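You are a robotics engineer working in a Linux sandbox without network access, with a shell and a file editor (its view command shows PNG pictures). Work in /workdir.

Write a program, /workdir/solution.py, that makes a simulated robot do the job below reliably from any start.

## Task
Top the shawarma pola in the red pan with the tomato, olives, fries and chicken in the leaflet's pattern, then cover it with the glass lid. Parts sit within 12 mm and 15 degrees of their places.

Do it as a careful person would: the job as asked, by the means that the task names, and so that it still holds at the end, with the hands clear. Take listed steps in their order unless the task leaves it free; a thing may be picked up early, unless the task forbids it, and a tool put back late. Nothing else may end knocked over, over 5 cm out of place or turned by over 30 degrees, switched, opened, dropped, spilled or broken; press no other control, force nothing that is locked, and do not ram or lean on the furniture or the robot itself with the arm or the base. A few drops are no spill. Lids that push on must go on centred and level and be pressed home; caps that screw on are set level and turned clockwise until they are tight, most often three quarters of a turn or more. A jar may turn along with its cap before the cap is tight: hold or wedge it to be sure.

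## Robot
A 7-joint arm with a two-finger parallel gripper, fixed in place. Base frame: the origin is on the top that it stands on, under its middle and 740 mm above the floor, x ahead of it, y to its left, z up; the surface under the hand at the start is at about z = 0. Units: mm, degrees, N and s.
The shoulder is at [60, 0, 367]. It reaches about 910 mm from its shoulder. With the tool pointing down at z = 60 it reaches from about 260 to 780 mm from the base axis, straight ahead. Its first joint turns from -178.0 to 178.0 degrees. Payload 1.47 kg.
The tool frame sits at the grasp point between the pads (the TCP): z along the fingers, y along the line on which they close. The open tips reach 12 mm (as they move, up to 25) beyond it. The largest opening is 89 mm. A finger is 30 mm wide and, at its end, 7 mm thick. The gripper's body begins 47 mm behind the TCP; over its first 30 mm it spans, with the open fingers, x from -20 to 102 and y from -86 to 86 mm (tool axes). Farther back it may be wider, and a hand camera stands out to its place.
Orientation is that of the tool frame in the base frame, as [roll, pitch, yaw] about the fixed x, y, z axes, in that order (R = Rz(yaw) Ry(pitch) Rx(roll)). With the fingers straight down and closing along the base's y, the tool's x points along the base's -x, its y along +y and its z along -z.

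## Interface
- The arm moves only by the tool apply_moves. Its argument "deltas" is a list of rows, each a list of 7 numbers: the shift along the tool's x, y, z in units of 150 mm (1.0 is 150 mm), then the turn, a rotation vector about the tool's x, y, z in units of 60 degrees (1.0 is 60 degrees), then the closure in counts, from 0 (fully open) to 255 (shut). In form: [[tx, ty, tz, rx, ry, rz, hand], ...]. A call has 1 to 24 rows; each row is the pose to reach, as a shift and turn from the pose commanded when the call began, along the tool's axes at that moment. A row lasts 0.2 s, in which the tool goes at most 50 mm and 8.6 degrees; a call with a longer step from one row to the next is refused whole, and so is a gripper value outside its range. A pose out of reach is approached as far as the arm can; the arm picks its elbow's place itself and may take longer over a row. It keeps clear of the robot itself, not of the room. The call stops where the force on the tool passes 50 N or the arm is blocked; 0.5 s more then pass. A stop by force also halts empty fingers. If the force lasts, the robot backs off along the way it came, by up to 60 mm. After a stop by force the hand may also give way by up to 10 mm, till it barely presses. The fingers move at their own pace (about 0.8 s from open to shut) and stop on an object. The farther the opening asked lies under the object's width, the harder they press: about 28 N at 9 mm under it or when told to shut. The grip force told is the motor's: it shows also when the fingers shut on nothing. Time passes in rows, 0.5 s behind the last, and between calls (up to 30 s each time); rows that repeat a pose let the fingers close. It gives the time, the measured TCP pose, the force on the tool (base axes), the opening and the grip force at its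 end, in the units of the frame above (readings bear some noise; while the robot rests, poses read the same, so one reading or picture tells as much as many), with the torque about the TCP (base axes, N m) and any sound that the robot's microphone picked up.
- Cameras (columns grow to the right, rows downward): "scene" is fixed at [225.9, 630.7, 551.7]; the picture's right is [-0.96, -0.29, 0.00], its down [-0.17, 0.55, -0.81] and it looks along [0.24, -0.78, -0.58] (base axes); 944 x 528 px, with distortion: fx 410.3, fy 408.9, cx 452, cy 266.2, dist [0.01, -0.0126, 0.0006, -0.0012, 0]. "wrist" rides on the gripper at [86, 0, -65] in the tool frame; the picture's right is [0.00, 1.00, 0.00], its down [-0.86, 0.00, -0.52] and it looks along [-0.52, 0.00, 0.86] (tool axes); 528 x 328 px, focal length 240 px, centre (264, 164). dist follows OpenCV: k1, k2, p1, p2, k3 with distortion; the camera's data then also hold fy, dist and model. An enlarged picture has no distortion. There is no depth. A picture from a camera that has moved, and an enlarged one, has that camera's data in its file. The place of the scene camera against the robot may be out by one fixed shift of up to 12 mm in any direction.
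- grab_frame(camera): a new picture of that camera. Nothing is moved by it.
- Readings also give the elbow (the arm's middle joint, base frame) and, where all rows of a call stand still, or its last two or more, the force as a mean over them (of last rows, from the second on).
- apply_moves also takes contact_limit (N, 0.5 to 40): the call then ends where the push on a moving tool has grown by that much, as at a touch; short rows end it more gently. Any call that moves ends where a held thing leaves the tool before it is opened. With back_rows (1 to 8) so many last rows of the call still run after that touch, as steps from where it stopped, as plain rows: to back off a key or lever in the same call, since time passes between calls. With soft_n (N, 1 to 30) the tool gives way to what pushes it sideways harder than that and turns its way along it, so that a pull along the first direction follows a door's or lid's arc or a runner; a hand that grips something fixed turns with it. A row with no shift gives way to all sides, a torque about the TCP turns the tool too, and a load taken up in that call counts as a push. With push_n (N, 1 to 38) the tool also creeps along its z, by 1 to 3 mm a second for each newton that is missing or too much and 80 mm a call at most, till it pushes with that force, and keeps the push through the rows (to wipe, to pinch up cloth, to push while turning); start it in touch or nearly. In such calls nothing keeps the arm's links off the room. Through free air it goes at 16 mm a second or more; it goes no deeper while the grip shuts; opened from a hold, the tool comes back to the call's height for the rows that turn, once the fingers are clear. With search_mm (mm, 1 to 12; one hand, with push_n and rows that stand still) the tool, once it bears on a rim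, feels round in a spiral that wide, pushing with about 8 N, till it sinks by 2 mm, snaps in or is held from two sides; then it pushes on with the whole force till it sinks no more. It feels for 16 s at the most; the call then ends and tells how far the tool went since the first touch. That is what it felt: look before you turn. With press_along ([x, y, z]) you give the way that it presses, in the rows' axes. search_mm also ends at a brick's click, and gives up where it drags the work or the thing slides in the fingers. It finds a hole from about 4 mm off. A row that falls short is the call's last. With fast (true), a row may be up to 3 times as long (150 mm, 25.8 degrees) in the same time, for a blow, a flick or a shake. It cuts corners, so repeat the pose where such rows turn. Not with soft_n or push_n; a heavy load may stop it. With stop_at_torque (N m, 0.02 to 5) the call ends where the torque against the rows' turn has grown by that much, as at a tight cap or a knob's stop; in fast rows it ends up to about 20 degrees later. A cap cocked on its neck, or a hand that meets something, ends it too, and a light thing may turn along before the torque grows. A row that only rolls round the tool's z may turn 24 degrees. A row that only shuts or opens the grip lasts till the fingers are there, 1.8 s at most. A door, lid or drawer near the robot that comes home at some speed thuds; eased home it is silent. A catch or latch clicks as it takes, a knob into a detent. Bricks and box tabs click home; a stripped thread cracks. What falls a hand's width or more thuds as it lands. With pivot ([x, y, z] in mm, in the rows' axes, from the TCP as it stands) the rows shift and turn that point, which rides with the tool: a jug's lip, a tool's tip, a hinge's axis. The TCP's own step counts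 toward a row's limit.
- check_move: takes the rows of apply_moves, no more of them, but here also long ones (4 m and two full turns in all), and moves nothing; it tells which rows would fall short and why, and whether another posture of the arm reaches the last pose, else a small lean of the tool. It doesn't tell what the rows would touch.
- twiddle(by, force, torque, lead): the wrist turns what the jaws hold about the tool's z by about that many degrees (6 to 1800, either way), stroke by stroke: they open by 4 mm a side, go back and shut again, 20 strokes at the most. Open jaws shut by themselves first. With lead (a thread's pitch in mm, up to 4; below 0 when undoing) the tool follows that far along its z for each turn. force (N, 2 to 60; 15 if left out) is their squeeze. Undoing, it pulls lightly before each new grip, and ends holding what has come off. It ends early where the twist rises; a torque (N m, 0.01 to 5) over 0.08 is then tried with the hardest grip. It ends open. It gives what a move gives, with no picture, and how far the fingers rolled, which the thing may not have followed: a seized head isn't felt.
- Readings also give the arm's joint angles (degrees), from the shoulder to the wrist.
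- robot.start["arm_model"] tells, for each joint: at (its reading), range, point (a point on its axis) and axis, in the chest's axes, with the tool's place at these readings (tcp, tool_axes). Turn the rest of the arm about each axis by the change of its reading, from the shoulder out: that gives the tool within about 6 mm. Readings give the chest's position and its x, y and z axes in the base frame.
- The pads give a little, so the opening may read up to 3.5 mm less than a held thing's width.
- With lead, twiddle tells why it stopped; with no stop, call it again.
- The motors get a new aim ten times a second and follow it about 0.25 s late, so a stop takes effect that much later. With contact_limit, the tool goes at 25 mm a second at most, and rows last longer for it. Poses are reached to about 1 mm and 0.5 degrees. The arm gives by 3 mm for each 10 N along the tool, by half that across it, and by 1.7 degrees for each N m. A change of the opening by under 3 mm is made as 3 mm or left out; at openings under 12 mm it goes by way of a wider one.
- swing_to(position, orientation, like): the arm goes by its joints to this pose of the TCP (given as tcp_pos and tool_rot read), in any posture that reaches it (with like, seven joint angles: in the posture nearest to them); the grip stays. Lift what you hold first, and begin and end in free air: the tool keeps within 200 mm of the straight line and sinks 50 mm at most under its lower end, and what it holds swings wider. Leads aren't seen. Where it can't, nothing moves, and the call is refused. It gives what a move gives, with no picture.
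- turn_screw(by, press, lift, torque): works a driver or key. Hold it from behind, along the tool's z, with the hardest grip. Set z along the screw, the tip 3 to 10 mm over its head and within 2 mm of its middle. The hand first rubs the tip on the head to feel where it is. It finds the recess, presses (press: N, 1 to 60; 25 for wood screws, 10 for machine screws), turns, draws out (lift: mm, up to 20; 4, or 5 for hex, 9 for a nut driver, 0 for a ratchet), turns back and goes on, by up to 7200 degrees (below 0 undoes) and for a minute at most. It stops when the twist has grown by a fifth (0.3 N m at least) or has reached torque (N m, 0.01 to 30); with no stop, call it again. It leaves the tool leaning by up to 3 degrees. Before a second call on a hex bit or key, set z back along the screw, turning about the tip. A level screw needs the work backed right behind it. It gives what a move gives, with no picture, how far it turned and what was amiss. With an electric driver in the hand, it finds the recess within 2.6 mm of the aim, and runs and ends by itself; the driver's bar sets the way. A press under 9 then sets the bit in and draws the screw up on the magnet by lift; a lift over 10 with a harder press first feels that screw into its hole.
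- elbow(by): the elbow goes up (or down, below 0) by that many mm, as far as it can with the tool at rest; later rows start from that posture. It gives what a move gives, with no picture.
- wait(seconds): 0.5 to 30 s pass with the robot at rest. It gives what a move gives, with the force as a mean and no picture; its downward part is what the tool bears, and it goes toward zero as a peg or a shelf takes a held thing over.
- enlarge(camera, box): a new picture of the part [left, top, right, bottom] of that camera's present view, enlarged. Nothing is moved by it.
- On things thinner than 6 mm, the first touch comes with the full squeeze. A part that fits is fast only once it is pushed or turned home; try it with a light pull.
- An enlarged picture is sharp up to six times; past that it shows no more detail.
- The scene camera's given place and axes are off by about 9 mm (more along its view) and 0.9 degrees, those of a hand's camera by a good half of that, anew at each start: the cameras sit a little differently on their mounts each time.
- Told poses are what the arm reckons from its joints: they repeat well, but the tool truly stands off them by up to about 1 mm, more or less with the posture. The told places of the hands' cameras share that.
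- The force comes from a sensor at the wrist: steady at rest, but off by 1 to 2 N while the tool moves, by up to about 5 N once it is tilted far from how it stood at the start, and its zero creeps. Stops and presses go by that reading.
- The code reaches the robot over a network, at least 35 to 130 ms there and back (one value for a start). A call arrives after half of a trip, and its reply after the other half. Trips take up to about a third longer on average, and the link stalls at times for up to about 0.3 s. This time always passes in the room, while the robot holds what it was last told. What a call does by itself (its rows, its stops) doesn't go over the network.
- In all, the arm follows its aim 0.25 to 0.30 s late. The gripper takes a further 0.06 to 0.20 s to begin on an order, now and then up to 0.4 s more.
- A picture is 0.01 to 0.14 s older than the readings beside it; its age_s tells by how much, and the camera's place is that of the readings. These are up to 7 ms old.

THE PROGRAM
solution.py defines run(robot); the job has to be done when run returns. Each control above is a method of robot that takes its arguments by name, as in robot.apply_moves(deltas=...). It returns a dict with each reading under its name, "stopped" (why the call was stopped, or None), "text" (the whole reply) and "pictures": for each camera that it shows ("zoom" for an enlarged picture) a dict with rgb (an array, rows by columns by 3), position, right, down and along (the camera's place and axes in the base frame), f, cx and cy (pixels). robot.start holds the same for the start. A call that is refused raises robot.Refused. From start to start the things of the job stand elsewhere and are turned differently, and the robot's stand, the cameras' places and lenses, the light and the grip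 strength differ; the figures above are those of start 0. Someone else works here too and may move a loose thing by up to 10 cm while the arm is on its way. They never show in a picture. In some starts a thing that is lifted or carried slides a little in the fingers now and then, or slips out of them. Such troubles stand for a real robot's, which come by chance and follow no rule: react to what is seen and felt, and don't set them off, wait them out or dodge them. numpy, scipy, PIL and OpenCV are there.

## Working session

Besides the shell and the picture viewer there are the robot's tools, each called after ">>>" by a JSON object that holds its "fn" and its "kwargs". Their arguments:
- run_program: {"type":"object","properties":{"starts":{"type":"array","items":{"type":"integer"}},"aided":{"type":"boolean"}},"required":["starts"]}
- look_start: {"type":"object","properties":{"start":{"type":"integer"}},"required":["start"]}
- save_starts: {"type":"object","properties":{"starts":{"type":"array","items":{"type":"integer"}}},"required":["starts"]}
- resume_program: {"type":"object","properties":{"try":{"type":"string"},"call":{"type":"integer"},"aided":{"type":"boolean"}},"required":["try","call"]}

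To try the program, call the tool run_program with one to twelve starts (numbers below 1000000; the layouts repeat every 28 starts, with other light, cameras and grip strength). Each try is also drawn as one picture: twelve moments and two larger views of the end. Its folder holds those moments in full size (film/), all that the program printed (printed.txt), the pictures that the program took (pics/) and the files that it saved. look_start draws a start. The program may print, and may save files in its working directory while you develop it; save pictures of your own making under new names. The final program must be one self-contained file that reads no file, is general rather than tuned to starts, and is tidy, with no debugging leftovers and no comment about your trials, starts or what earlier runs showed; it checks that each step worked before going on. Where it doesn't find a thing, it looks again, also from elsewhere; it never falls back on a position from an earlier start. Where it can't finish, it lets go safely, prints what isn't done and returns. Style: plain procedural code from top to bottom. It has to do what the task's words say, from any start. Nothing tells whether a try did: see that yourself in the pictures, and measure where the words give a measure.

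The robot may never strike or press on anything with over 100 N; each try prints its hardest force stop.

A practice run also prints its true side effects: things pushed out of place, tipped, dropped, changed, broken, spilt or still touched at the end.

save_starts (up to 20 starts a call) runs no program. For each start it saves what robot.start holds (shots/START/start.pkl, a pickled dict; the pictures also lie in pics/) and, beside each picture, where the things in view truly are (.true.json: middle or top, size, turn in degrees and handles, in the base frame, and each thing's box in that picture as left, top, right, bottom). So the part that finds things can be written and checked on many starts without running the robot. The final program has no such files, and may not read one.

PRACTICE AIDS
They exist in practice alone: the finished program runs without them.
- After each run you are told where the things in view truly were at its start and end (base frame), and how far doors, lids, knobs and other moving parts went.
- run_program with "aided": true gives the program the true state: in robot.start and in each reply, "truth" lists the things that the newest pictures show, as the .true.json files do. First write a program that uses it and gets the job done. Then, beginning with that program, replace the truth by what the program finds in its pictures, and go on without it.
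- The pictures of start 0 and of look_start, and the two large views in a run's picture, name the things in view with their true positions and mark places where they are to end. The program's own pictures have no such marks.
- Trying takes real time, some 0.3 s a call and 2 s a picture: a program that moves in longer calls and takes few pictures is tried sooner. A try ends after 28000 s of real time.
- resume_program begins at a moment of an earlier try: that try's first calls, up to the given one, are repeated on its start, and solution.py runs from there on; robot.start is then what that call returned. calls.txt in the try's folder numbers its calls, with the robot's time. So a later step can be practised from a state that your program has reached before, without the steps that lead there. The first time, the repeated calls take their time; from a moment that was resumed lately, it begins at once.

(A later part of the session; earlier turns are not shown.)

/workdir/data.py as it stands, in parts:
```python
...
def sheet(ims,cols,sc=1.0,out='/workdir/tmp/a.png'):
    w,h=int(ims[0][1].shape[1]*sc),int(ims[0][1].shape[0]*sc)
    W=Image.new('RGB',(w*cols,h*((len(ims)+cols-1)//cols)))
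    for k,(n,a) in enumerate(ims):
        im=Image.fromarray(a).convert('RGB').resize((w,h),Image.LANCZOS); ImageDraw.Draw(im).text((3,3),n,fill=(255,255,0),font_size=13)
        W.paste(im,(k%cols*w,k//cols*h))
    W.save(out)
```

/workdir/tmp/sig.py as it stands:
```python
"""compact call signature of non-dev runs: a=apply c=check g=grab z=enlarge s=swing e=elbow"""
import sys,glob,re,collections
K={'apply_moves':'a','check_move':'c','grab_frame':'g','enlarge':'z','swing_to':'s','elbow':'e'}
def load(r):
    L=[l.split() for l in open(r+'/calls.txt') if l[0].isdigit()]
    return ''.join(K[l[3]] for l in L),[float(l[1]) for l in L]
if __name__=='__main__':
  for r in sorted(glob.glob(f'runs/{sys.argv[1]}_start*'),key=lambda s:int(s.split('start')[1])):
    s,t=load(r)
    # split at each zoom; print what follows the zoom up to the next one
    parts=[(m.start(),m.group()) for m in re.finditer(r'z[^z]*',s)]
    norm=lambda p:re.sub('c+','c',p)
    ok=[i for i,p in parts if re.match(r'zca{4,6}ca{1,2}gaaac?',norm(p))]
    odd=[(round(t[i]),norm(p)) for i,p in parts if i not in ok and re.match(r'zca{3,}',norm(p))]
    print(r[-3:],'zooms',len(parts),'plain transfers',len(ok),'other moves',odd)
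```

```bash
cd /workdir; cat src/a_const.py src/b_motion.py src/c_pics.py
```

```text
"""Top the pola with tomato, olives, fries and chicken as the leaflet shows, then put the lid on.

Units are mm and degrees in the base frame. A pose is [x, y, z, yaw, lean_x, lean_y]: at yaw 0 the
hand camera is on the side away from the robot, and the lean tips the fingers that way from plumb.
"""
import cv2
import numpy as np
from scipy import ndimage
from scipy.optimize import least_squares
from scipy.spatial.transform import Rotation

# Heights above the table, and sizes of the kitchenware.
MAT_Z, POLA_Z, RIM_Z = 10, 30, 65
POLA_RADIUS, PAN_RADIUS = 120, 124.5
HANDLE_REACH, HANDLE_WIDTH, HANDLE_Z = 158, 72, 53
LID_HEIGHT, KNOB_WIDTH, KNOB_HEIGHT = 60, 38, 13
SEAT_Z = 59  # the lid's foot when it sits in the pan's rim
LEAFLET_WIDTH, LEAFLET_HEIGHT, LEAFLET_DEPTH = 428, 265, 160
TABLE_BORDER = 40  # bare table between the mat and the front edge
STAND_FRONT, STAND_SIDE, STAND_Z = 135, 140, 105

# Length, width and height of each topping, in the leaflet's order.
SIZES = {'tomato': (34, 34, 10), 'olive': (19, 19, 10), 'fry': (64, 12, 12), 'chicken': (34, 23, 16)}
CHICKEN_OUTLINE = [(16.7, 2.9), (14.4, 8.3), (12.1, 10.1), (9.2, 10.9), (-4.3, 11.7), (-9.2, 11), (-14.9, 8.6),
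                   (-16.5, 6), (-15.7, -2.8), (-14.3, -5.2), (-10.2, -8.5), (-6.2, -10.8), (-2, -11.6), (8.3, -9.8),
                   (12.2, -7), (16, 0)]
# The leaflet's pattern: count, radius, first bearing from the handles' axis, turn from the radius.
PATTERN = {'tomato': (1, 0, 0, 0), 'olive': (6, 50, 30, 0), 'fry': (6, 68, 0, 0), 'chicken': (6, 88, 30, 90)}

SHIFT_ALLOWED, TURN_ALLOWED = 12, 15

# The opening that holds each topping. The tomato is soft and bears only a light grip.
GRIPS = {'tomato': 30.5, 'olive': 11, 'fry': 4, 'chicken': 9}

# The hand above its fingers, as x, y and z ranges in the tool frame: body, plug, camera and wrist.
HAND_BOXES = [((-38, 38), (-55, 55), (-170, -47)), ((-58, -38), (-25, 25), (-125, -77)),
              ((62, 108), (-25, 25), (-95, -46)), ((-55, 55), (-55, 55), (-340, -170))]
CAMERA = np.array([86, 0, -65])
SHOULDER = np.array([60, 0])
WIDE_OPEN = 89
HOME, HOME_JOINTS = (450, -45, 260), [0, 0, 0, 140, 0, 40, 0]

PLAN_Z = 20       # the level onto which pictures are flattened
CARRY_Z = 108     # at this height the fingers pass over the pan
HOPELESS = 150    # a pose that costs this much is not tried

arm = {}
world = {}


class Unfinished(Exception):
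    """A step that the rest depends on could not be done."""


# ---------------------------------------------------------------- geometry

def unit(angle):
    return np.stack([np.cos(np.radians(angle)), np.sin(np.radians(angle))], -1)


def bearing(vector):
    return np.degrees(np.arctan2(vector[..., 1], vector[..., 0]))


def wrap(angle, span=360):
    return (angle + span / 2) % span - span / 2


def length(vector):
    return np.linalg.norm(vector, axis=-1)


def rotation(order, *angles):
    """Rotation matrices for every combination of these angles about the named fixed axes."""
    combinations = np.stack(np.meshgrid(*angles, indexing='ij'), -1).reshape(-1, len(order))
    return Rotation.from_euler(order, combinations, degrees=True).as_matrix()


def pose(position, yaw=0.0, lean=(0.0, 0.0)):
    return np.array([*position, yaw, *lean], float)


def tool_axes(poses):
    none = np.zeros_like(poses[..., 0])
    lean = Rotation.from_rotvec(np.stack([poses[..., 5], -poses[..., 4], none], -1), degrees=True)
    yaw = Rotation.from_rotvec(np.stack([none, none, poses[..., 3]], -1), degrees=True)
    return (lean * yaw).as_matrix() * [1, -1, -1]


def circle(radius, z, centre=(0, 0)):
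    return np.column_stack([centre + radius * unit(np.arange(0, 360, 10)), np.full(36, z)])


def lattice(*ranges, spacing):
    """Points that fill a box."""
    ticks = [np.linspace(low, high, int(np.ceil(abs(high - low) / spacing)) + 1) for low, high in ranges]
    return np.stack(np.meshgrid(*ticks), -1).reshape(-1, len(ranges))


def shape(kind):
    """Points on the outside of a topping, about its middle."""
    half = np.array(SIZES[kind]) / 2
    if kind == 'fry':
        return lattice((-8, 8), (-0.5, 0.5), (-0.5, 0.5), spacing=1) * half / [8, 0.5, 0.5]
    if kind == 'chicken':
        return np.array([(*np.multiply(corner, np.sqrt(1 - z * z)), z * half[2])
                         for corner in CHICKEN_OUTLINE for z in (-0.97, -0.75, -0.4, 0, 0.4, 0.75, 0.97)])
    waist = 0.87 if kind == 'olive' else 0.97
    return np.vstack([circle(waist, -1), circle(1, -0.3), circle(1, 0.3), circle(waist, 1)]) * half


def is_round(kind):
    return SIZES[kind][0] == SIZES[kind][1]


def period(kind):
    """The least turn after which a long topping looks the same."""
    return 360 if kind == 'chicken' else 180


def tip_length(opening):
    """How far the fingertips reach beyond the TCP."""
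    return np.sqrt(55 ** 2 - (opening / 2 - 9) ** 2) - 30


def finger_boxes(opening):
    """One finger with its linkage, as x, y and z ranges in the tool frame."""
    tip, inner = tip_length(opening), opening / 2
    return [((-15.5, 15.5), (inner, inner + 7), (tip - 14, tip)),
            ((-16, 16), (inner, inner + 14), (tip - 50, tip - 14)),
            ((-20, 20), (inner, inner + 30), (tip - 62, tip - 50)),
            ((-20, 20), (0, min(inner + 52, 88)), (tip - 85, tip - 62))]


def block(middle, yaw, half, top, rounding=0):
    """An upright box with rounded corners that stands on the table."""
    return {'middle': np.array(middle[:2], float), 'yaw': yaw, 'half': np.array(half), 'top': top,
            'rounding': rounding}


def outside(box, points):
    """The level distance of points from a block, negative within it."""
    local = (points[..., :2] - box['middle']) @ unit(box['yaw'] + np.array([0, 90])).T
    beyond = np.abs(local) - box['half'] + box['rounding']
    return length(np.maximum(beyond, 0)) + np.minimum(beyond.max(-1), 0) - box['rounding']


def in_pan(points):
    return length(points[..., :2] - world['pan']) < PAN_RADIUS


def ground(points, margin=0):
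    """The height of what lies under these points: pola, mat or table."""
    return np.where(in_pan(points), POLA_Z, np.where(outside(world['mat'], points) < margin, MAT_Z, 0))


# ---------------------------------------------------------------- moving

def take_reading(reply, yaw):
    """Note the hand's pose, with its yaw counted on from about this one, and the state of arm and fingers."""
    axes = Rotation.from_euler('xyz', reply['tool_rot'], degrees=True).as_matrix()
    lean = unit(bearing(axes[:, 2])) * np.degrees(np.arccos(np.clip(-axes[2, 2], -1, 1)))
    turned = -bearing(axes[:, 0] @ tool_axes(pose((0, 0, 0), 0, lean)))
    arm.update(pose=pose(reply['tcp_pos'], yaw + wrap(turned - yaw), lean), joints=reply['joint angles'],
               width=reply['grip_width'], holding=reply['finger_force'] > 0.8 and reply['grip_width'] > 6)


def path(ways, step=45, turn=8.3):
    """Poses in even steps along straight lines from the present pose through these."""
    poses, start = [], arm['pose']
    for end in ways:
        change = end - start
        count = int(np.ceil(max(length(change[:3]) / step, (abs(change[3]) + length(change[4:])) / turn)))
        poses += [start + change * number / count for number in range(1, count + 1)]
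        start = end
    return np.array(poses or [start])


def rows(start, poses):
    axes = tool_axes(start)
    shifts = (poses[:, :3] - start[:3]) @ axes / 150
    turns = Rotation.from_matrix(axes.T @ tool_axes(poses)).as_rotvec(degrees=True) / 60
    return [row + [arm['closure']] for row in np.hstack([shifts, turns]).tolist()]


def reachable(ways):
    try:
        return 'would fall short' not in arm['robot'].check_move(deltas=rows(arm['pose'], path(ways, 1000, 90)[:24]))
    except arm['robot'].Refused:
        return False


def follow(poses, **options):
    """Go through these poses, one to a row; false if the arm is stopped or falls short."""
    for first in range(0, len(poses), 24):
        part = poses[first:first + 24]
        reply = arm['robot'].apply_moves(deltas=rows(poses[first - 1] if first else arm['pose'], part), **options)
        take_reading(reply, part[-1, 3])
        dev_move(reply, part[-1], options)  # dev
        if reply['stopped'] or np.abs(arm['pose'] - part[-1]).max() > 5:
            return False
    return True


def set_opening(opening):
    """Ask for an opening; the fingers take it up during the next move."""
    arm['closure'] = round(255 * (1 - min(opening, WIDE_OPEN) / WIDE_OPEN))


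def grip(opening):
    set_opening(opening)
    follow(path([]))


def raised(where, z):
    return pose((*where[:2], max(where[2], z)), where[3], where[4:])


def backed(where, distance):
    """The pose drawn back along the fingers."""
    return pose(where[:3] - distance * tool_axes(where)[:, 2], where[3], where[4:])


def passing_height():
    """The height at which the hand passes over the pan, even if what it holds should swing down."""
    return max(CARRY_Z, RIM_Z + 22 + arm['overhang']) if arm['holding'] else CARRY_Z


def hover(where):
    """The pose above a grasp from which the hand can leave; close to its base the arm must stay low."""
    return raised(backed(where, 20), np.interp(length(where[:2] - SHOULDER), (160, 240), (75, passing_height())))


def free_air(where):
    """The nearest pose in which the hand can turn, clear of the pan, the lid, the leaflet and the robot."""
    where = raised(where, passing_height() + (0 if world['lid'] is None else world['lid'][2] - MAT_Z))
    if world['leaflet'] is not None:
        middle, _, back = leaflet_frame()
        ahead = -back / LEAFLET_DEPTH
        where[:2] += ahead * max(0, 100 - (where[:2] - middle) @ ahead)
    where[0] = max(where[0], 300 + 3 * max(0, where[4]) + 0.35 * (where[2] - CARRY_Z))
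    return where


def route(start, end):
    return [free_air(start), free_air(end), end]


def travel(end):
    return follow(path(route(arm['pose'], end)))


def lower(end, push=4):
    """Ease the hand down to a pose; returns how far above it a touch ended the move."""
    near, last = backed(end, 20), backed(end, 6)
    creep = [last + (end - last) * share for share in (1 / 3, 2 / 3, 1)]
    follow(np.vstack([path([near, last], 20), creep]), contact_limit=push)
    return arm['pose'][2] - end[2]


def lift():
    return follow(path([backed(arm['pose'], 20), hover(arm['pose'])], 20))


def go_home():
    """Bring the open hand before the robot and the arm into its plainest posture."""
    set_opening(WIDE_OPEN)
    if not travel(pose(HOME)):
        travel(pose(HOME, arm['pose'][3]))
    try:
        reply = arm['robot'].swing_to(position=list(HOME), orientation=[180, 0, 0], like=HOME_JOINTS)
        take_reading(reply, 0)
    except arm['robot'].Refused:
        take_reading(arm['robot'].elbow(by=300), arm['pose'][3])
    note('home', np.array(arm['joints']).round())  # dev


def contorted():
    """Whether the elbow has swung far to one side or the wrist has rolled over."""
    return np.any(np.abs(arm['joints'][0:5:2]) > (75, 50, 75))


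# ---------------------------------------------------------------- pictures

def mounted(picture, error):
    """The picture's camera, corrected by a shift and a turn of its mount."""
    axes = np.column_stack([picture['right'], picture['down'], picture['along']])
    return {'origin': picture['position'] + axes @ error[:3],
            'axes': axes @ Rotation.from_rotvec(error[3:], degrees=True).as_matrix(),
            'f': picture['f'], 'centre': np.array([picture['cx'], picture['cy']])}


def project(view, points):
    seen = (points - view['origin']) @ view['axes']
    return seen[..., :2] / np.maximum(seen[..., 2:], 1) * view['f'] + view['centre']


def at_height(view, points, z):
    """Where the lines of sight through these points meet the level z."""
    rays = points - view['origin']
    return view['origin'] + rays * (z - view['origin'][2]) / rays[..., 2:]


def sight(view, pixels, z):
    """Where the lines of sight through these pixels meet the level z."""
    rays = np.column_stack([(pixels - view['centre']) / view['f'], np.ones(len(pixels))])
    return at_height(view, view['origin'] + rays @ view['axes'].T, z)


def fill(size, corners):
    """A mask of the convex hull of these pixels."""
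    hull = cv2.convexHull(np.round(np.clip(corners, -3e4, 3e4) * 16).astype(np.int32))
    return cv2.fillConvexPoly(np.zeros(size, np.uint8), hull, 1, shift=4) > 0


def covered(view, points):
    return fill(view['rgb'].shape[:2], project(view, points))


def sample(view, image, points):
    """The values of an image of this view at points in space, zero beyond its edge."""
    pixels = project(view, points).astype(np.float32)
    return cv2.remap(image.astype(np.float32), pixels, None, cv2.INTER_LINEAR)


def as_view(picture, hand):
    """A picture with its corrected camera and a mask of what the fingers and their load leave open."""
    view = mounted(picture, world['camera error'])
    view.update(picture=picture, hand=hand, rgb=cv2.GaussianBlur(picture['rgb'].astype(np.float32), (0, 0), 0.7))
    view['open'] = np.ones(view['rgb'].shape[:2], bool)
    where, opening, loaded = hand
    load = [((-55, 55), (0, opening / 2), (5, 30))] if loaded else []
    for ranges in finger_boxes(opening) + load:
        corners = lattice(*(np.array(ranges) + [-4, 4]), spacing=200)
        for side in (1, -1):
            view['open'] &= ~covered(view, where[:3] + corners * [1, side, 1] @ tool_axes(where).T)
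    return view


def colours(view, points, mask=True):
    """The colour, hue and saturation at a grid of points, and whether each is in sight."""
    rgb = sample(view, view['rgb'], points)
    logs = np.log(rgb + 4) - world['white']
    red, yellow = logs[..., 0] - logs[..., 1], logs[..., 1] - logs[..., 2]
    return {'view': view, 'points': points, 'rgb': rgb, 'seen': sample(view, view['open'] & mask, points) > 0.99,
            'framed': sample(view, np.ones(view['open'].shape), points) > 0.99,
            'hue': np.degrees(np.arctan2(yellow, red)), 'saturation': np.hypot(red, yellow)}


def flatten(view, middle, reach, step, mask=True, z=PLAN_Z):
    """The view as a plan of the square about a place."""
    ticks = np.arange(-reach, reach + step / 2, step)
    x, y = np.meshgrid(middle[0] + ticks, middle[1] + ticks)
    return {**colours(view, np.stack([x, y, np.full_like(x, z)], -1), mask), 'step': step}


def balance_white(picture):
    """Take the camera's colour cast from the green of the mat."""
    rgb = picture['rgb'].astype(np.float32)
    green = (rgb[..., 1] > 1.12 * rgb[..., 0]) & (rgb[..., 1] > 1.12 * rgb[..., 2])
    if green.mean() > 0.02:
        world['white'] = (np.median(np.log(rgb[green] + 4), 0) - [-0.38, 0, -0.32]).astype(np.float32)


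def disc(diameter, step):
    cells = int(diameter / step / 2) * 2 + 1
    return cv2.getStructuringElement(cv2.MORPH_ELLIPSE, (cells, cells))


def strokes(span, step):
    half = int(span / step / 2)
    return [fill((2 * half + 1,) * 2, half + half * unit(np.array([angle, angle + 180]))).astype(np.uint8)
            for angle in range(0, 180, 15)]


def backdrop(plan, values, stencils):
    """The values with every peak levelled into which none of the stencils fits."""
    values = np.where(plan['framed'], values, 1e3).astype(np.float32)
    return np.max([cv2.morphologyEx(values, cv2.MORPH_OPEN, stencil) for stencil in stencils], 0).clip(-1e3, 1e3)


def patch_areas(mask, step):
    """For each cell, the area of the patch that it belongs to."""
    labels = ndimage.label(mask)[0]
    return np.bincount(labels.ravel())[labels] * step ** 2 * mask


def on_pola(plan):
    return in_pan(at_height(plan['view'], plan['points'], POLA_Z))


def typical(values):
    return np.median(values) if values.size else 0


def coloured(plan, kind):
    """The cells of a plan that have the colour of this kind of thing."""
    hue, saturation, rgb, step = plan['hue'], plan['saturation'], plan['rgb'], plan['step']
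    light = rgb.max(-1)
    grey = (saturation < 0.22) | ((hue < 15) & (hue > -120) & (saturation < 0.45))
    if kind == 'mat':
        mask = (hue > 108) & (saturation > 0.25)
    elif kind == 'pola':
        mask = (hue > 40) & (hue < 108) & (saturation > 0.1) & (rgb[..., 1] > 0.7 * rgb[..., 0])
        mask &= light > 0.6 * typical(light[mask & plan['seen']])
    elif kind == 'paper':
        mask = grey & (light > 80)
    elif kind == 'knob':
        mask = (grey | ((hue < 55) & (saturation < 0.35))) & (light < 215)
        darker = cv2.morphologyEx(np.log(light + 4), cv2.MORPH_BLACKHAT, disc(60, step)) > 0.3
        mask &= darker | ~on_pola(plan)
    elif kind == 'tomato':
        glare = (hue > -50) & (hue < 22) & (saturation > 0.12) & (light > 190)
        mask = glare | ((hue > -15) & (hue < 33) & (saturation > np.where(hue < 22, 0.4, 0.6)))
        mask |= patch_areas(~mask, step) < 700
    elif kind == 'olive':
        dark = np.where(plan['seen'], 6 - np.log(light + 4), 0)
        dull = -np.log(np.where(grey & plan['seen'], np.maximum(saturation * (hue > 15), 0.04), saturation + 0.04))
        stencils = strokes(50, step)
        darker, duller = (values - backdrop(plan, values, stencils) for values in (dark, dull))
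        mask = grey & (darker + 0.3 * duller > 0.4) & (darker > -0.1)
        mask |= (darker > 0.55) & (cv2.dilate(mask.astype(np.uint8), disc(4, step)) > 0)
        mask &= ~coloured(plan, 'tomato')
    elif kind == 'fry':
        yellow = np.where((hue > 58) & (hue < 108), saturation, 0)
        plain = np.where(on_pola(plan) & (yellow == 0), typical(yellow[on_pola(plan) & (yellow > 0)]), yellow)
        mask = (yellow > 0.45) & (yellow > backdrop(plan, plain, [disc(30, step)]) + 0.12)
    else:
        brown = (hue > 28) & (hue < np.where(light > 245, 90, 61)) & (saturation > 0.22)
        red, pola = saturation * np.cos(np.radians(hue)), on_pola(plan) & plan['seen']
        brown &= ~pola | (red > typical(red[pola]) + 0.07) | (hue < typical(hue[pola]) - 14)
        glow, golden = brown * (rgb[..., 0] + rgb[..., 1]), brown * saturation * np.sin(np.radians(hue))
        stencils = strokes(55, step)
        mask = (glow > 1.15 * backdrop(plan, glow, stencils) + 5) | (golden > backdrop(plan, golden, stencils) + 0.12)
    return (mask | (patch_areas(~mask, step) < 100)) & plan['seen']


def votes(plan, mask):
    """1 where a plan shows the thing, -1 where it shows something else, 0 where it shows nothing."""
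    cells = np.where(plan['seen'], 2.0 * mask - 1, 0).astype(np.float32)
    return cv2.GaussianBlur(cells, (0, 0), 1)


def match(plan, evidence, solid, near):
    """Slide the outline that a solid would show near a place over the evidence.

    Returns the votes that it gathers (mm2), their share of its area, and its best place in the plan.
    """
    view, step, z = plan['view'], plan['step'], plan['points'][0, 0, 2]
    outline = (at_height(view, near + solid, z) - at_height(view, near, z))[:, :2] / step
    half = int(np.abs(outline).max() + 3 / step) + 1
    inside = fill((2 * half + 1,) * 2, outline + half).astype(np.float32)
    fringe = cv2.dilate(inside, disc(5, step)) - inside
    scores = cv2.filter2D(evidence, -1, inside - 0.3 * fringe, borderType=cv2.BORDER_CONSTANT)
    best = np.unravel_index(scores.argmax(), scores.shape)
    return scores[best] * step ** 2, scores[best] / (inside.sum() + 0.3 * fringe.sum()), plan['points'][best]
```

```bash
cd /workdir; ls runs | tail -15; cat tmp/ends2.py; python3 tmp/sig.py 034; tail -60 runs/034_start194/calls.txt | cut -c1-200; cat runs/034_start194/printed.txt
```

```text
033_start187
033_start188
033_start189
033_start190
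033_start191
034_start192
034_start193
034_start194
034_start195
034_start196
034_start198
034_start199
034_start202
034_start205
034_start207
"""sheet of the pan just before the lid for non-dev runs: picks the latest picture that frames the whole pola, flattened; slots drawn from the true pan place"""
import sys,glob,json,re,numpy as np,cv2
from PIL import Image,ImageDraw
sys.path.insert(0,'/workdir')
run=sys.argv[1]; pans={int(a.split('=')[0]):tuple(map(float,a.split('=')[1].split(','))) for a in sys.argv[2:]}
tiles=[]
for r in sorted(glob.glob(f'/workdir/runs/{run}_start*'),key=lambda s:int(s.split('start')[1])):
    n=int(r.split('start')[1]); pan=np.array(pans.get(n,(553,-45)))
    fs=sorted(glob.glob(r+'/pics/*_wrist.json'),key=lambda f:int(f.split('/')[-1].split('_')[0]))
    best=None
    cands=[]
    for f in fs[-14:]:
        j=json.load(open(f)); A=np.array([j['right'],j['down'],j['along']]).T; o=np.array(j['position'])
        a=np.radians(np.arange(0,360,15)); P=np.c_[pan[0]+108*np.cos(a),pan[1]+108*np.sin(a),np.full(len(a),38)]
        s=(P-o)@A; px=s[:,:2]/s[:,2:]*j['f']+[j['cx'],j['cy']]
        ins=((px[:,0]>0)&(px[:,0]<528)&(px[:,1]>0)&(px[:,1]<300)).mean()
        cands.append((ins,f,j,A,o))
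    k=len(cands)-1
    # the views taken before the lid was fetched come before the first far view
    far=[i for i,c in enumerate(cands) if c[4][0]>pan[0]+200]
    pool=cands[:far[-2] if len(far)>1 else -5][-4:]
    ins,f,j,A,o=max(pool,key=lambda c:c[0]+0.1*abs(c[3][2,2]))
    t=np.arange(-130,130.1,0.65); Y,X=np.meshgrid(pan[1]-t,pan[0]-t)
    s=(np.dstack([X,Y,np.full_like(X,40)])-o)@A; px=(s[...,:2]/s[...,2:]*j['f']+[j['cx'],j['cy']]).astype(np.float32)
    im=Image.fromarray(cv2.remap(np.array(Image.open(f[:-4]+'png').convert('RGB')),px,None,cv2.INTER_CUBIC))
    ImageDraw.Draw(im).text((4,4),f"{n} {f.split('/')[-1][:4]}",fill='yellow'); tiles.append(im)
w=tiles[0].size[0]; W=Image.new('RGB',(4*w,w*((len(tiles)+3)//4)))
for i,im in enumerate(tiles): W.paste(im,(w*(i%4),w*(i//4)))
W.save('/workdir/tmp/sheet.png')
192 zooms 45 plain transfers 19 other moves [(50, 'zcaaaaacag')]
193 zooms 46 plain transfers 19 other moves [(52, 'zcaaaaacag')]
194 zooms 46 plain transfers 18 other moves [(31, 'zcaaaacagagagagagagagcaaaacag'), (357, 'zcaaaacacagcag'), (526, 'zcaaaacacagcag')]
195 zooms 53 plain transfers 19 other moves [(168, 'zcaaaacaascagcag')]
196 zooms 43 plain transfers 19 other moves [(441, 'zcaaaaaaaacag')]
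198 zooms 46 plain transfers 19 other moves [(61, 'zcaaaaacag')]
199 zooms 49 plain transfers 20 other moves [(354, 'zcaaaaacag'), (398, 'zcaaaacacagcag')]
202 zooms 56 plain transfers 20 other moves [(80, 'zcaaaaacag'), (92, 'zcaaaacacagcag'), (440, 'zcaaaaaaaacag'), (512, 'zcaaaaaaaacag'), (569, 'zcaaaacacagcag'), (686, 'zcaaaaaaaacag')]
205 zooms 41 plain transfers 19 other moves [(53, 'zcaaaacacagcag')]
207 zooms 59 plain transfers 18 other moves [(431, 'zcaaaacacaaaacagcag'), (489, 'zcaaaacagagagagcaaaacagcag'), (608, 'zcaaaaaaaacag')]
461 569.6 s check_move
462 570.6 s apply_moves
463 570.6 s grab_frame
464 570.9 s enlarge
465 571.5 s check_move
466 573.4 s apply_moves
467 573.5 s grab_frame
468 574.3 s check_move
469 575.3 s apply_moves
470 575.4 s grab_frame
471 576.1 s check_move
472 577.1 s apply_moves
473 577.1 s grab_frame
474 577.6 s check_move
475 579.4 s apply_moves
476 579.4 s grab_frame
477 580.1 s check_move
478 581.5 s apply_moves
479 581.5 s grab_frame
480 581.9 s enlarge
481 582.3 s check_move
482 585.0 s apply_moves
483 585.1 s grab_frame
484 585.3 s check_move
485 586.8 s apply_moves
486 586.9 s grab_frame
487 587.1 s check_move
488 588.4 s apply_moves
489 590.9 s apply_moves
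490 592.3 s apply_moves
491 596.9 s apply_moves
492 598.3 s apply_moves
493 599.5 s apply_moves
494 599.5 s check_move
495 601.3 s apply_moves
496 601.4 s grab_frame
497 601.6 s check_move
498 604.4 s apply_moves
499 604.4 s grab_frame
500 604.6 s check_move
501 606.4 s apply_moves
502 606.4 s grab_frame
503 606.6 s check_move
504 609.2 s apply_moves
505 609.2 s grab_frame
506 609.4 s check_move
507 610.9 s apply_moves
508 611.0 s grab_frame
509 611.2 s check_move
510 612.9 s apply_moves
511 613.0 s grab_frame
512 613.2 s check_move
513 614.6 s apply_moves
514 614.6 s grab_frame
515 614.8 s check_move
516 617.2 s apply_moves
517 617.2 s grab_frame
518 618.1 s apply_moves
519 619.3 s apply_moves
520 620.4 s swing_to
Not done: the lid was not found.
```

```bash
cd /workdir; cat build.py dev.py tmp/lidtest.py
```

```text
import glob,sys
s=''.join(open(f).read() for f in sorted(glob.glob('/workdir/src/[a-z]_*.py')))
if 'dev' in sys.argv: s+=open('/workdir/dev.py').read()
else: s=''.join(l for l in s.splitlines(True) if not l.rstrip().endswith('# dev'))
if 'dev' not in sys.argv:
    s=s.replace("    view = as_view(picture, (arm['pose'], arm['width'], loaded))\n    return view\n","    return as_view(picture, (arm['pose'], arm['width'], loaded))\n")
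    s=s.replace("    zoom = as_view(reply['pictures']['zoom'], view['hand'])\n    return zoom\n","    return as_view(reply['pictures']['zoom'], view['hand'])\n")
    s=s.rstrip()+'\n'
for f in sys.argv[1:]:
    if f.endswith('.py'): s+=open(f).read()
open('/workdir/solution.py','w').write(s); compile(s,'solution.py','exec'); print(s.count('\n'),'lines')


# ---------------------------------------------------------------- dev hooks
import pickle, time, traceback
np.set_printoptions(precision=1, suppress=True, linewidth=200)
DEV = {'t': 0, 'views': [], 'truth': [], 'log': None, 'final': [], 'budget': 1100, 'real': 8000, 't0': time.time()}
def note(*a):
    if DEV['log'] is None: DEV['log'] = open('log.txt', 'w')
    print(f"{DEV['t']:6.1f} c{DEV.get('n',0)}", *[round(float(x), 2) if isinstance(x, (float, np.floating)) else x for x in a], file=DEV['log'], flush=True)
def dev_move(reply, target, options):
    DEV['t'] = reply['t']; DEV['grip'] = reply['finger_force']; off = arm['pose'] - target
    if reply['stopped'] or np.abs(off).max() > 2.5:
        note('  move', (reply['stopped'] or '')[:60], 'to', target, 'off', off, 'F', reply['force'], 'J', reply['joint angles'])
    DEV.setdefault('moves', []).append((reply['t'], target, off, reply['joint angles'], reply['force'], reply['grip_width'], reply['elbow']))
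def dev_view(view):
    pic = view['picture']
    ok, png = cv2.imencode('.png', pic['rgb'])
    DEV['views'].append(dict(t=DEV['t'], pic={**pic, 'rgb': png}, hand=view['hand'], truth=DEV['truth'], world=pickle.loads(pickle.dumps(world))))
    note('  view', len(DEV['views']) - 1, view['hand'][0], 'zoom' if pic['f'] > 300 else '')
def dev_near(middle, kind):
    T = [t for t in DEV['truth'] if kind[:3] in t['name']]
    return min(T, key=lambda t: length(np.array(t['centre'][:2]) - middle[:2]), default=None)
def dev_truth(fit):
    t = dev_near(fit['middle'], fit['kind'])
    if t: note('   truth err', fit['middle'] - t['centre'], 'yaw', t['yaw'], 'err', round(wrap(bearing(fit['axes'][:, 0]) - t['yaw'], 180), 1), 'tilt', t['tilt'])
def dev_map():
    note('map', ' '.join(f"{p['kind'][:3]}{p['middle'].round().astype(int).tolist()}{p['share']:.2f}{'L' if p.get('laid') else ''}" for p in world['pieces']))
def dev_final():
    dev_map()
    print('laid', {k: PATTERN[k][0] - len(empty_slots(k)) for k in SIZES}, 't', DEV['t'])
class Budget(Exception): pass
class Spy:
    def __init__(s, robot): s.r = robot; s.start = robot.start; s.Refused = robot.Refused
    def __getattr__(s, name):
        def call(**kw):
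            if DEV['t'] > DEV['budget'] or time.time() - DEV['t0'] > DEV['real']: raise Budget()
            reply = getattr(s.r, name)(**kw); DEV['n'] = DEV.get('n', 0) + 1
            if name in ('grab_frame', 'enlarge'): DEV['truth'] = reply.get('truth') or []
            if name == 'check_move' and 'would fall short' in reply: note('  short', reply['would fall short'][:110])
            return reply
        return call
job = run
def run(robot):
    t = time.time()
    try: job(Spy(robot))
    except Budget: print('OUT OF BUDGET'); dev_map()
    except Exception: note(traceback.format_exc()); print(traceback.format_exc()[-600:])
    pickle.dump({k: v for k, v in DEV.items() if k != 'log'}, open('dev.pkl', 'wb')); note('real', time.time() - t, 'cpu', time.process_time())


def job(robot):
    joints = robot.start['joint angles']
    arm.update(robot=robot, closure=0, overhang=0)
    take_reading(robot.start, joints[0] + joints[2] - joints[6] - joints[4] * np.cos(np.radians(joints[5])))
    world.update({'camera error': np.zeros(6), 'white': np.zeros(3, np.float32), 'leaflet': None, 'lid': None,
                  'pieces': [], 'missed': [], 'tries': {kind: np.zeros(PATTERN[kind][0]) for kind in SIZES},
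                  'turns': 0, 'inspected': False})
    angle = float(np.random.default_rng(int(abs(sum(robot.start['tcp_pos'])) * 10)).uniform(0, 360))
    DEV['lid error'] = (3.5 if angle % 2 < 1 else 0) * unit(angle)
    note('INJECTED', DEV['lid error'])
    survey()
    cover()
    go_home()
```

```bash
cd /workdir; python3 tmp/ends2.py 034 192=559,-44 194=608,-75 198=553,-95; ls runs/034_start194 runs/034_start194/film; ls runs/034_start194/pics | tail -30; cat tmp/ev.py
```

```text
runs/034_start194:
calls.txt
film
film.png
pics
printed.txt
solution.py

runs/034_start194/film:
00_0s.png
01_26s.png
02_52s.png
03_90s.png
04_117s.png
05_148s.png
06_188s.png
07_238s.png
08_296s.png
09_410s.png
10_511s.png
11_620s.png
516_wrist.json
516_wrist.png
519_wrist.json
519_wrist.png
522_wrist.json
522_wrist.png
525_wrist.json
525_wrist.png
526_zoom.json
526_zoom.png
529_wrist.json
529_wrist.png
532_wrist.json
532_wrist.png
543_wrist.json
543_wrist.png
546_wrist.json
546_wrist.png
549_wrist.json
549_wrist.png
552_wrist.json
552_wrist.png
555_wrist.json
555_wrist.png
558_wrist.json
558_wrist.png
561_wrist.json
561_wrist.png
564_wrist.json
564_wrist.png
"""pictures around events of non-dev runs: ev.py run start:time ... -> row per event: view before, zoom before, next 3 pictures"""
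import sys,glob; sys.path.insert(0,'tmp')
from sig import load
from PIL import Image,ImageDraw
rows=[]
for a in sys.argv[2:]:
    n,t0=a.split(':'); r=f'runs/{sys.argv[1]}_start{n}'; s,t=load(r)
    calls=[i for i,c in enumerate(s) if c in 'gz']
    fs=[f for f in sorted(glob.glob(r+'/pics/*.png'),key=lambda f:int(f.split('/')[-1].split('_')[0])) if not f.split('/')[-1].startswith('000')]
    assert len(fs)==len(calls),(len(fs),len(calls))
    k=min((j for j,i in enumerate(calls) if s[i]=='z'),key=lambda j:abs(t[calls[j]]-float(t0)))
    row=[]
    for j in range(k-1,k+4):
        im=Image.open(fs[j]).convert('RGB').resize((352,219)); ImageDraw.Draw(im).text((3,3),f'{n} t={t[calls[j]]:.0f} {fs[j].split("/")[-1]}',fill='yellow'); row.append(im)
    rows.append(row)
W=Image.new('RGB',(352*5,219*len(rows)))
for y,row in enumerate(rows):
    for x,im in enumerate(row): W.paste(im,(352*x,219*y))
W.save('tmp/sheet.png')
```

View /workdir/tmp/sheet.png

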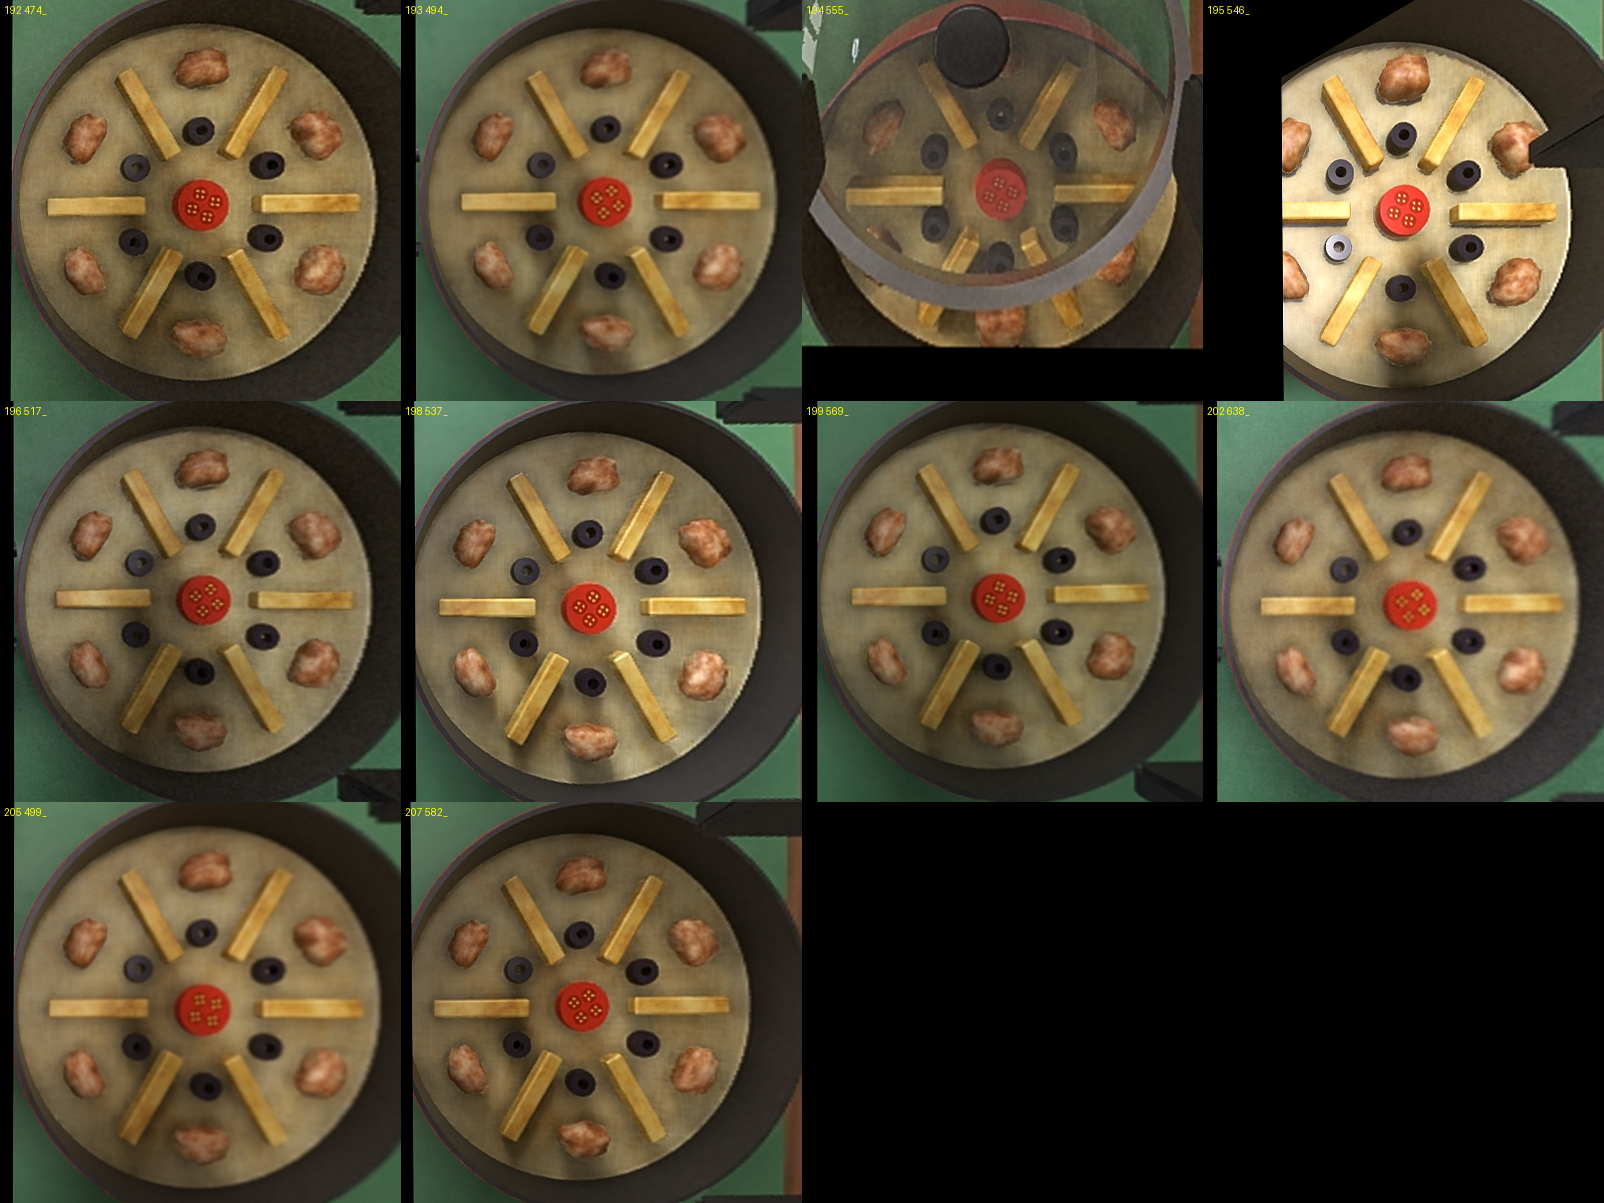

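```bash
cd /workdir
cp -r src tmp/src_v6; cat mont.py 2>/dev/null || cat tmp/mont.py; cd runs/034_start194/pics; python3 - <<E
import json
for n in (529,532,543,546,549,552,555,558,561,564):
    j=json.load(open(f'{n}_wrist.json')); print(n,j['position'],j['along'],j['down'])
E
cd /workdir; python3 - <<E
from PIL import Image,ImageDraw
fs=[529,532,543,546,549,552,555,558,561,564]
W=Image.new('RGB',(528*3,328*4))
for i,n in enumerate(fs):
    im=Image.open(f'runs/034_start194/pics/{n}_wrist.png').convert('RGB'); ImageDraw.Draw(im).text((3,3),str(n),fill='yellow'); W.paste(im,(528*(i%3),328*(i//3)))
im=Image.open('runs/034_start194/film/11_620s.png').convert('RGB'); print(im.size); im.thumbnail((1056,328)); W.paste(im,(528,984))
W.save('tmp/sheet.png')
E
```

```text
import sys,glob
from PIL import Image,ImageDraw
# usage: mont.py cols scale files...
cols=int(sys.argv[1]); sc=float(sys.argv[2]); fs=sys.argv[3:]
ims=[Image.open(f).convert('RGB') for f in fs]
w,h=int(ims[0].width*sc),int(ims[0].height*sc)
W=Image.new('RGB',(w*cols,h*((len(ims)+cols-1)//cols)))
for k,(f,im) in enumerate(zip(fs,ims)):
    im=im.resize((w,h),Image.LANCZOS); p=f.split('/'); ImageDraw.Draw(im).text((3,3),(p[1][:12]+' ' if len(p)>2 else '')+p[-1][:-4],fill=(255,255,0),font_size=13)
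    W.paste(im,(k%cols*w,k//cols*h))
W.save('/workdir/tmp/a.png')
529 [869.0, -59.2, 288.7] [-0.2837, 0.0004, -0.959] [-0.959, 0.0014, 0.2837]
532 [773.2, -58.7, 229.7] [0.2392, -0.0003, -0.971] [-0.971, 0.0029, -0.2392]
543 [683.0, -72.2, 284.1] [-0.5132, 0.005, -0.8582] [-0.8582, 0.001, 0.5132]
546 [894.0, -28.6, 281.5] [-0.1312, -0.3475, -0.9284] [-0.8795, -0.3914, 0.2708]
549 [892.0, 61.1, 281.3] [-0.1233, -0.3449, -0.9305] [-0.8818, -0.3921, 0.2622]
552 [860.7, -163.7, 280.1] [-0.0172, 0.0004, -0.9999] [-0.9999, 0.0024, 0.0172]
555 [819.5, -73.1, 290.2] [-0.284, -0.002, -0.9588] [-0.9588, 0.004, 0.284]
558 [818.7, 14.5, 290.8] [-0.2772, 0.0055, -0.9608] [-0.9608, -0.0024, 0.2772]
561 [819.5, -163.9, 289.4] [-0.2792, -0.002, -0.9602] [-0.9602, -0.0007, 0.2792]
564 [656.0, -73.8, 331.6] [-0.5186, 0.0008, -0.8551] [-0.8551, -0.0004, 0.5186]
(640, 400)
```

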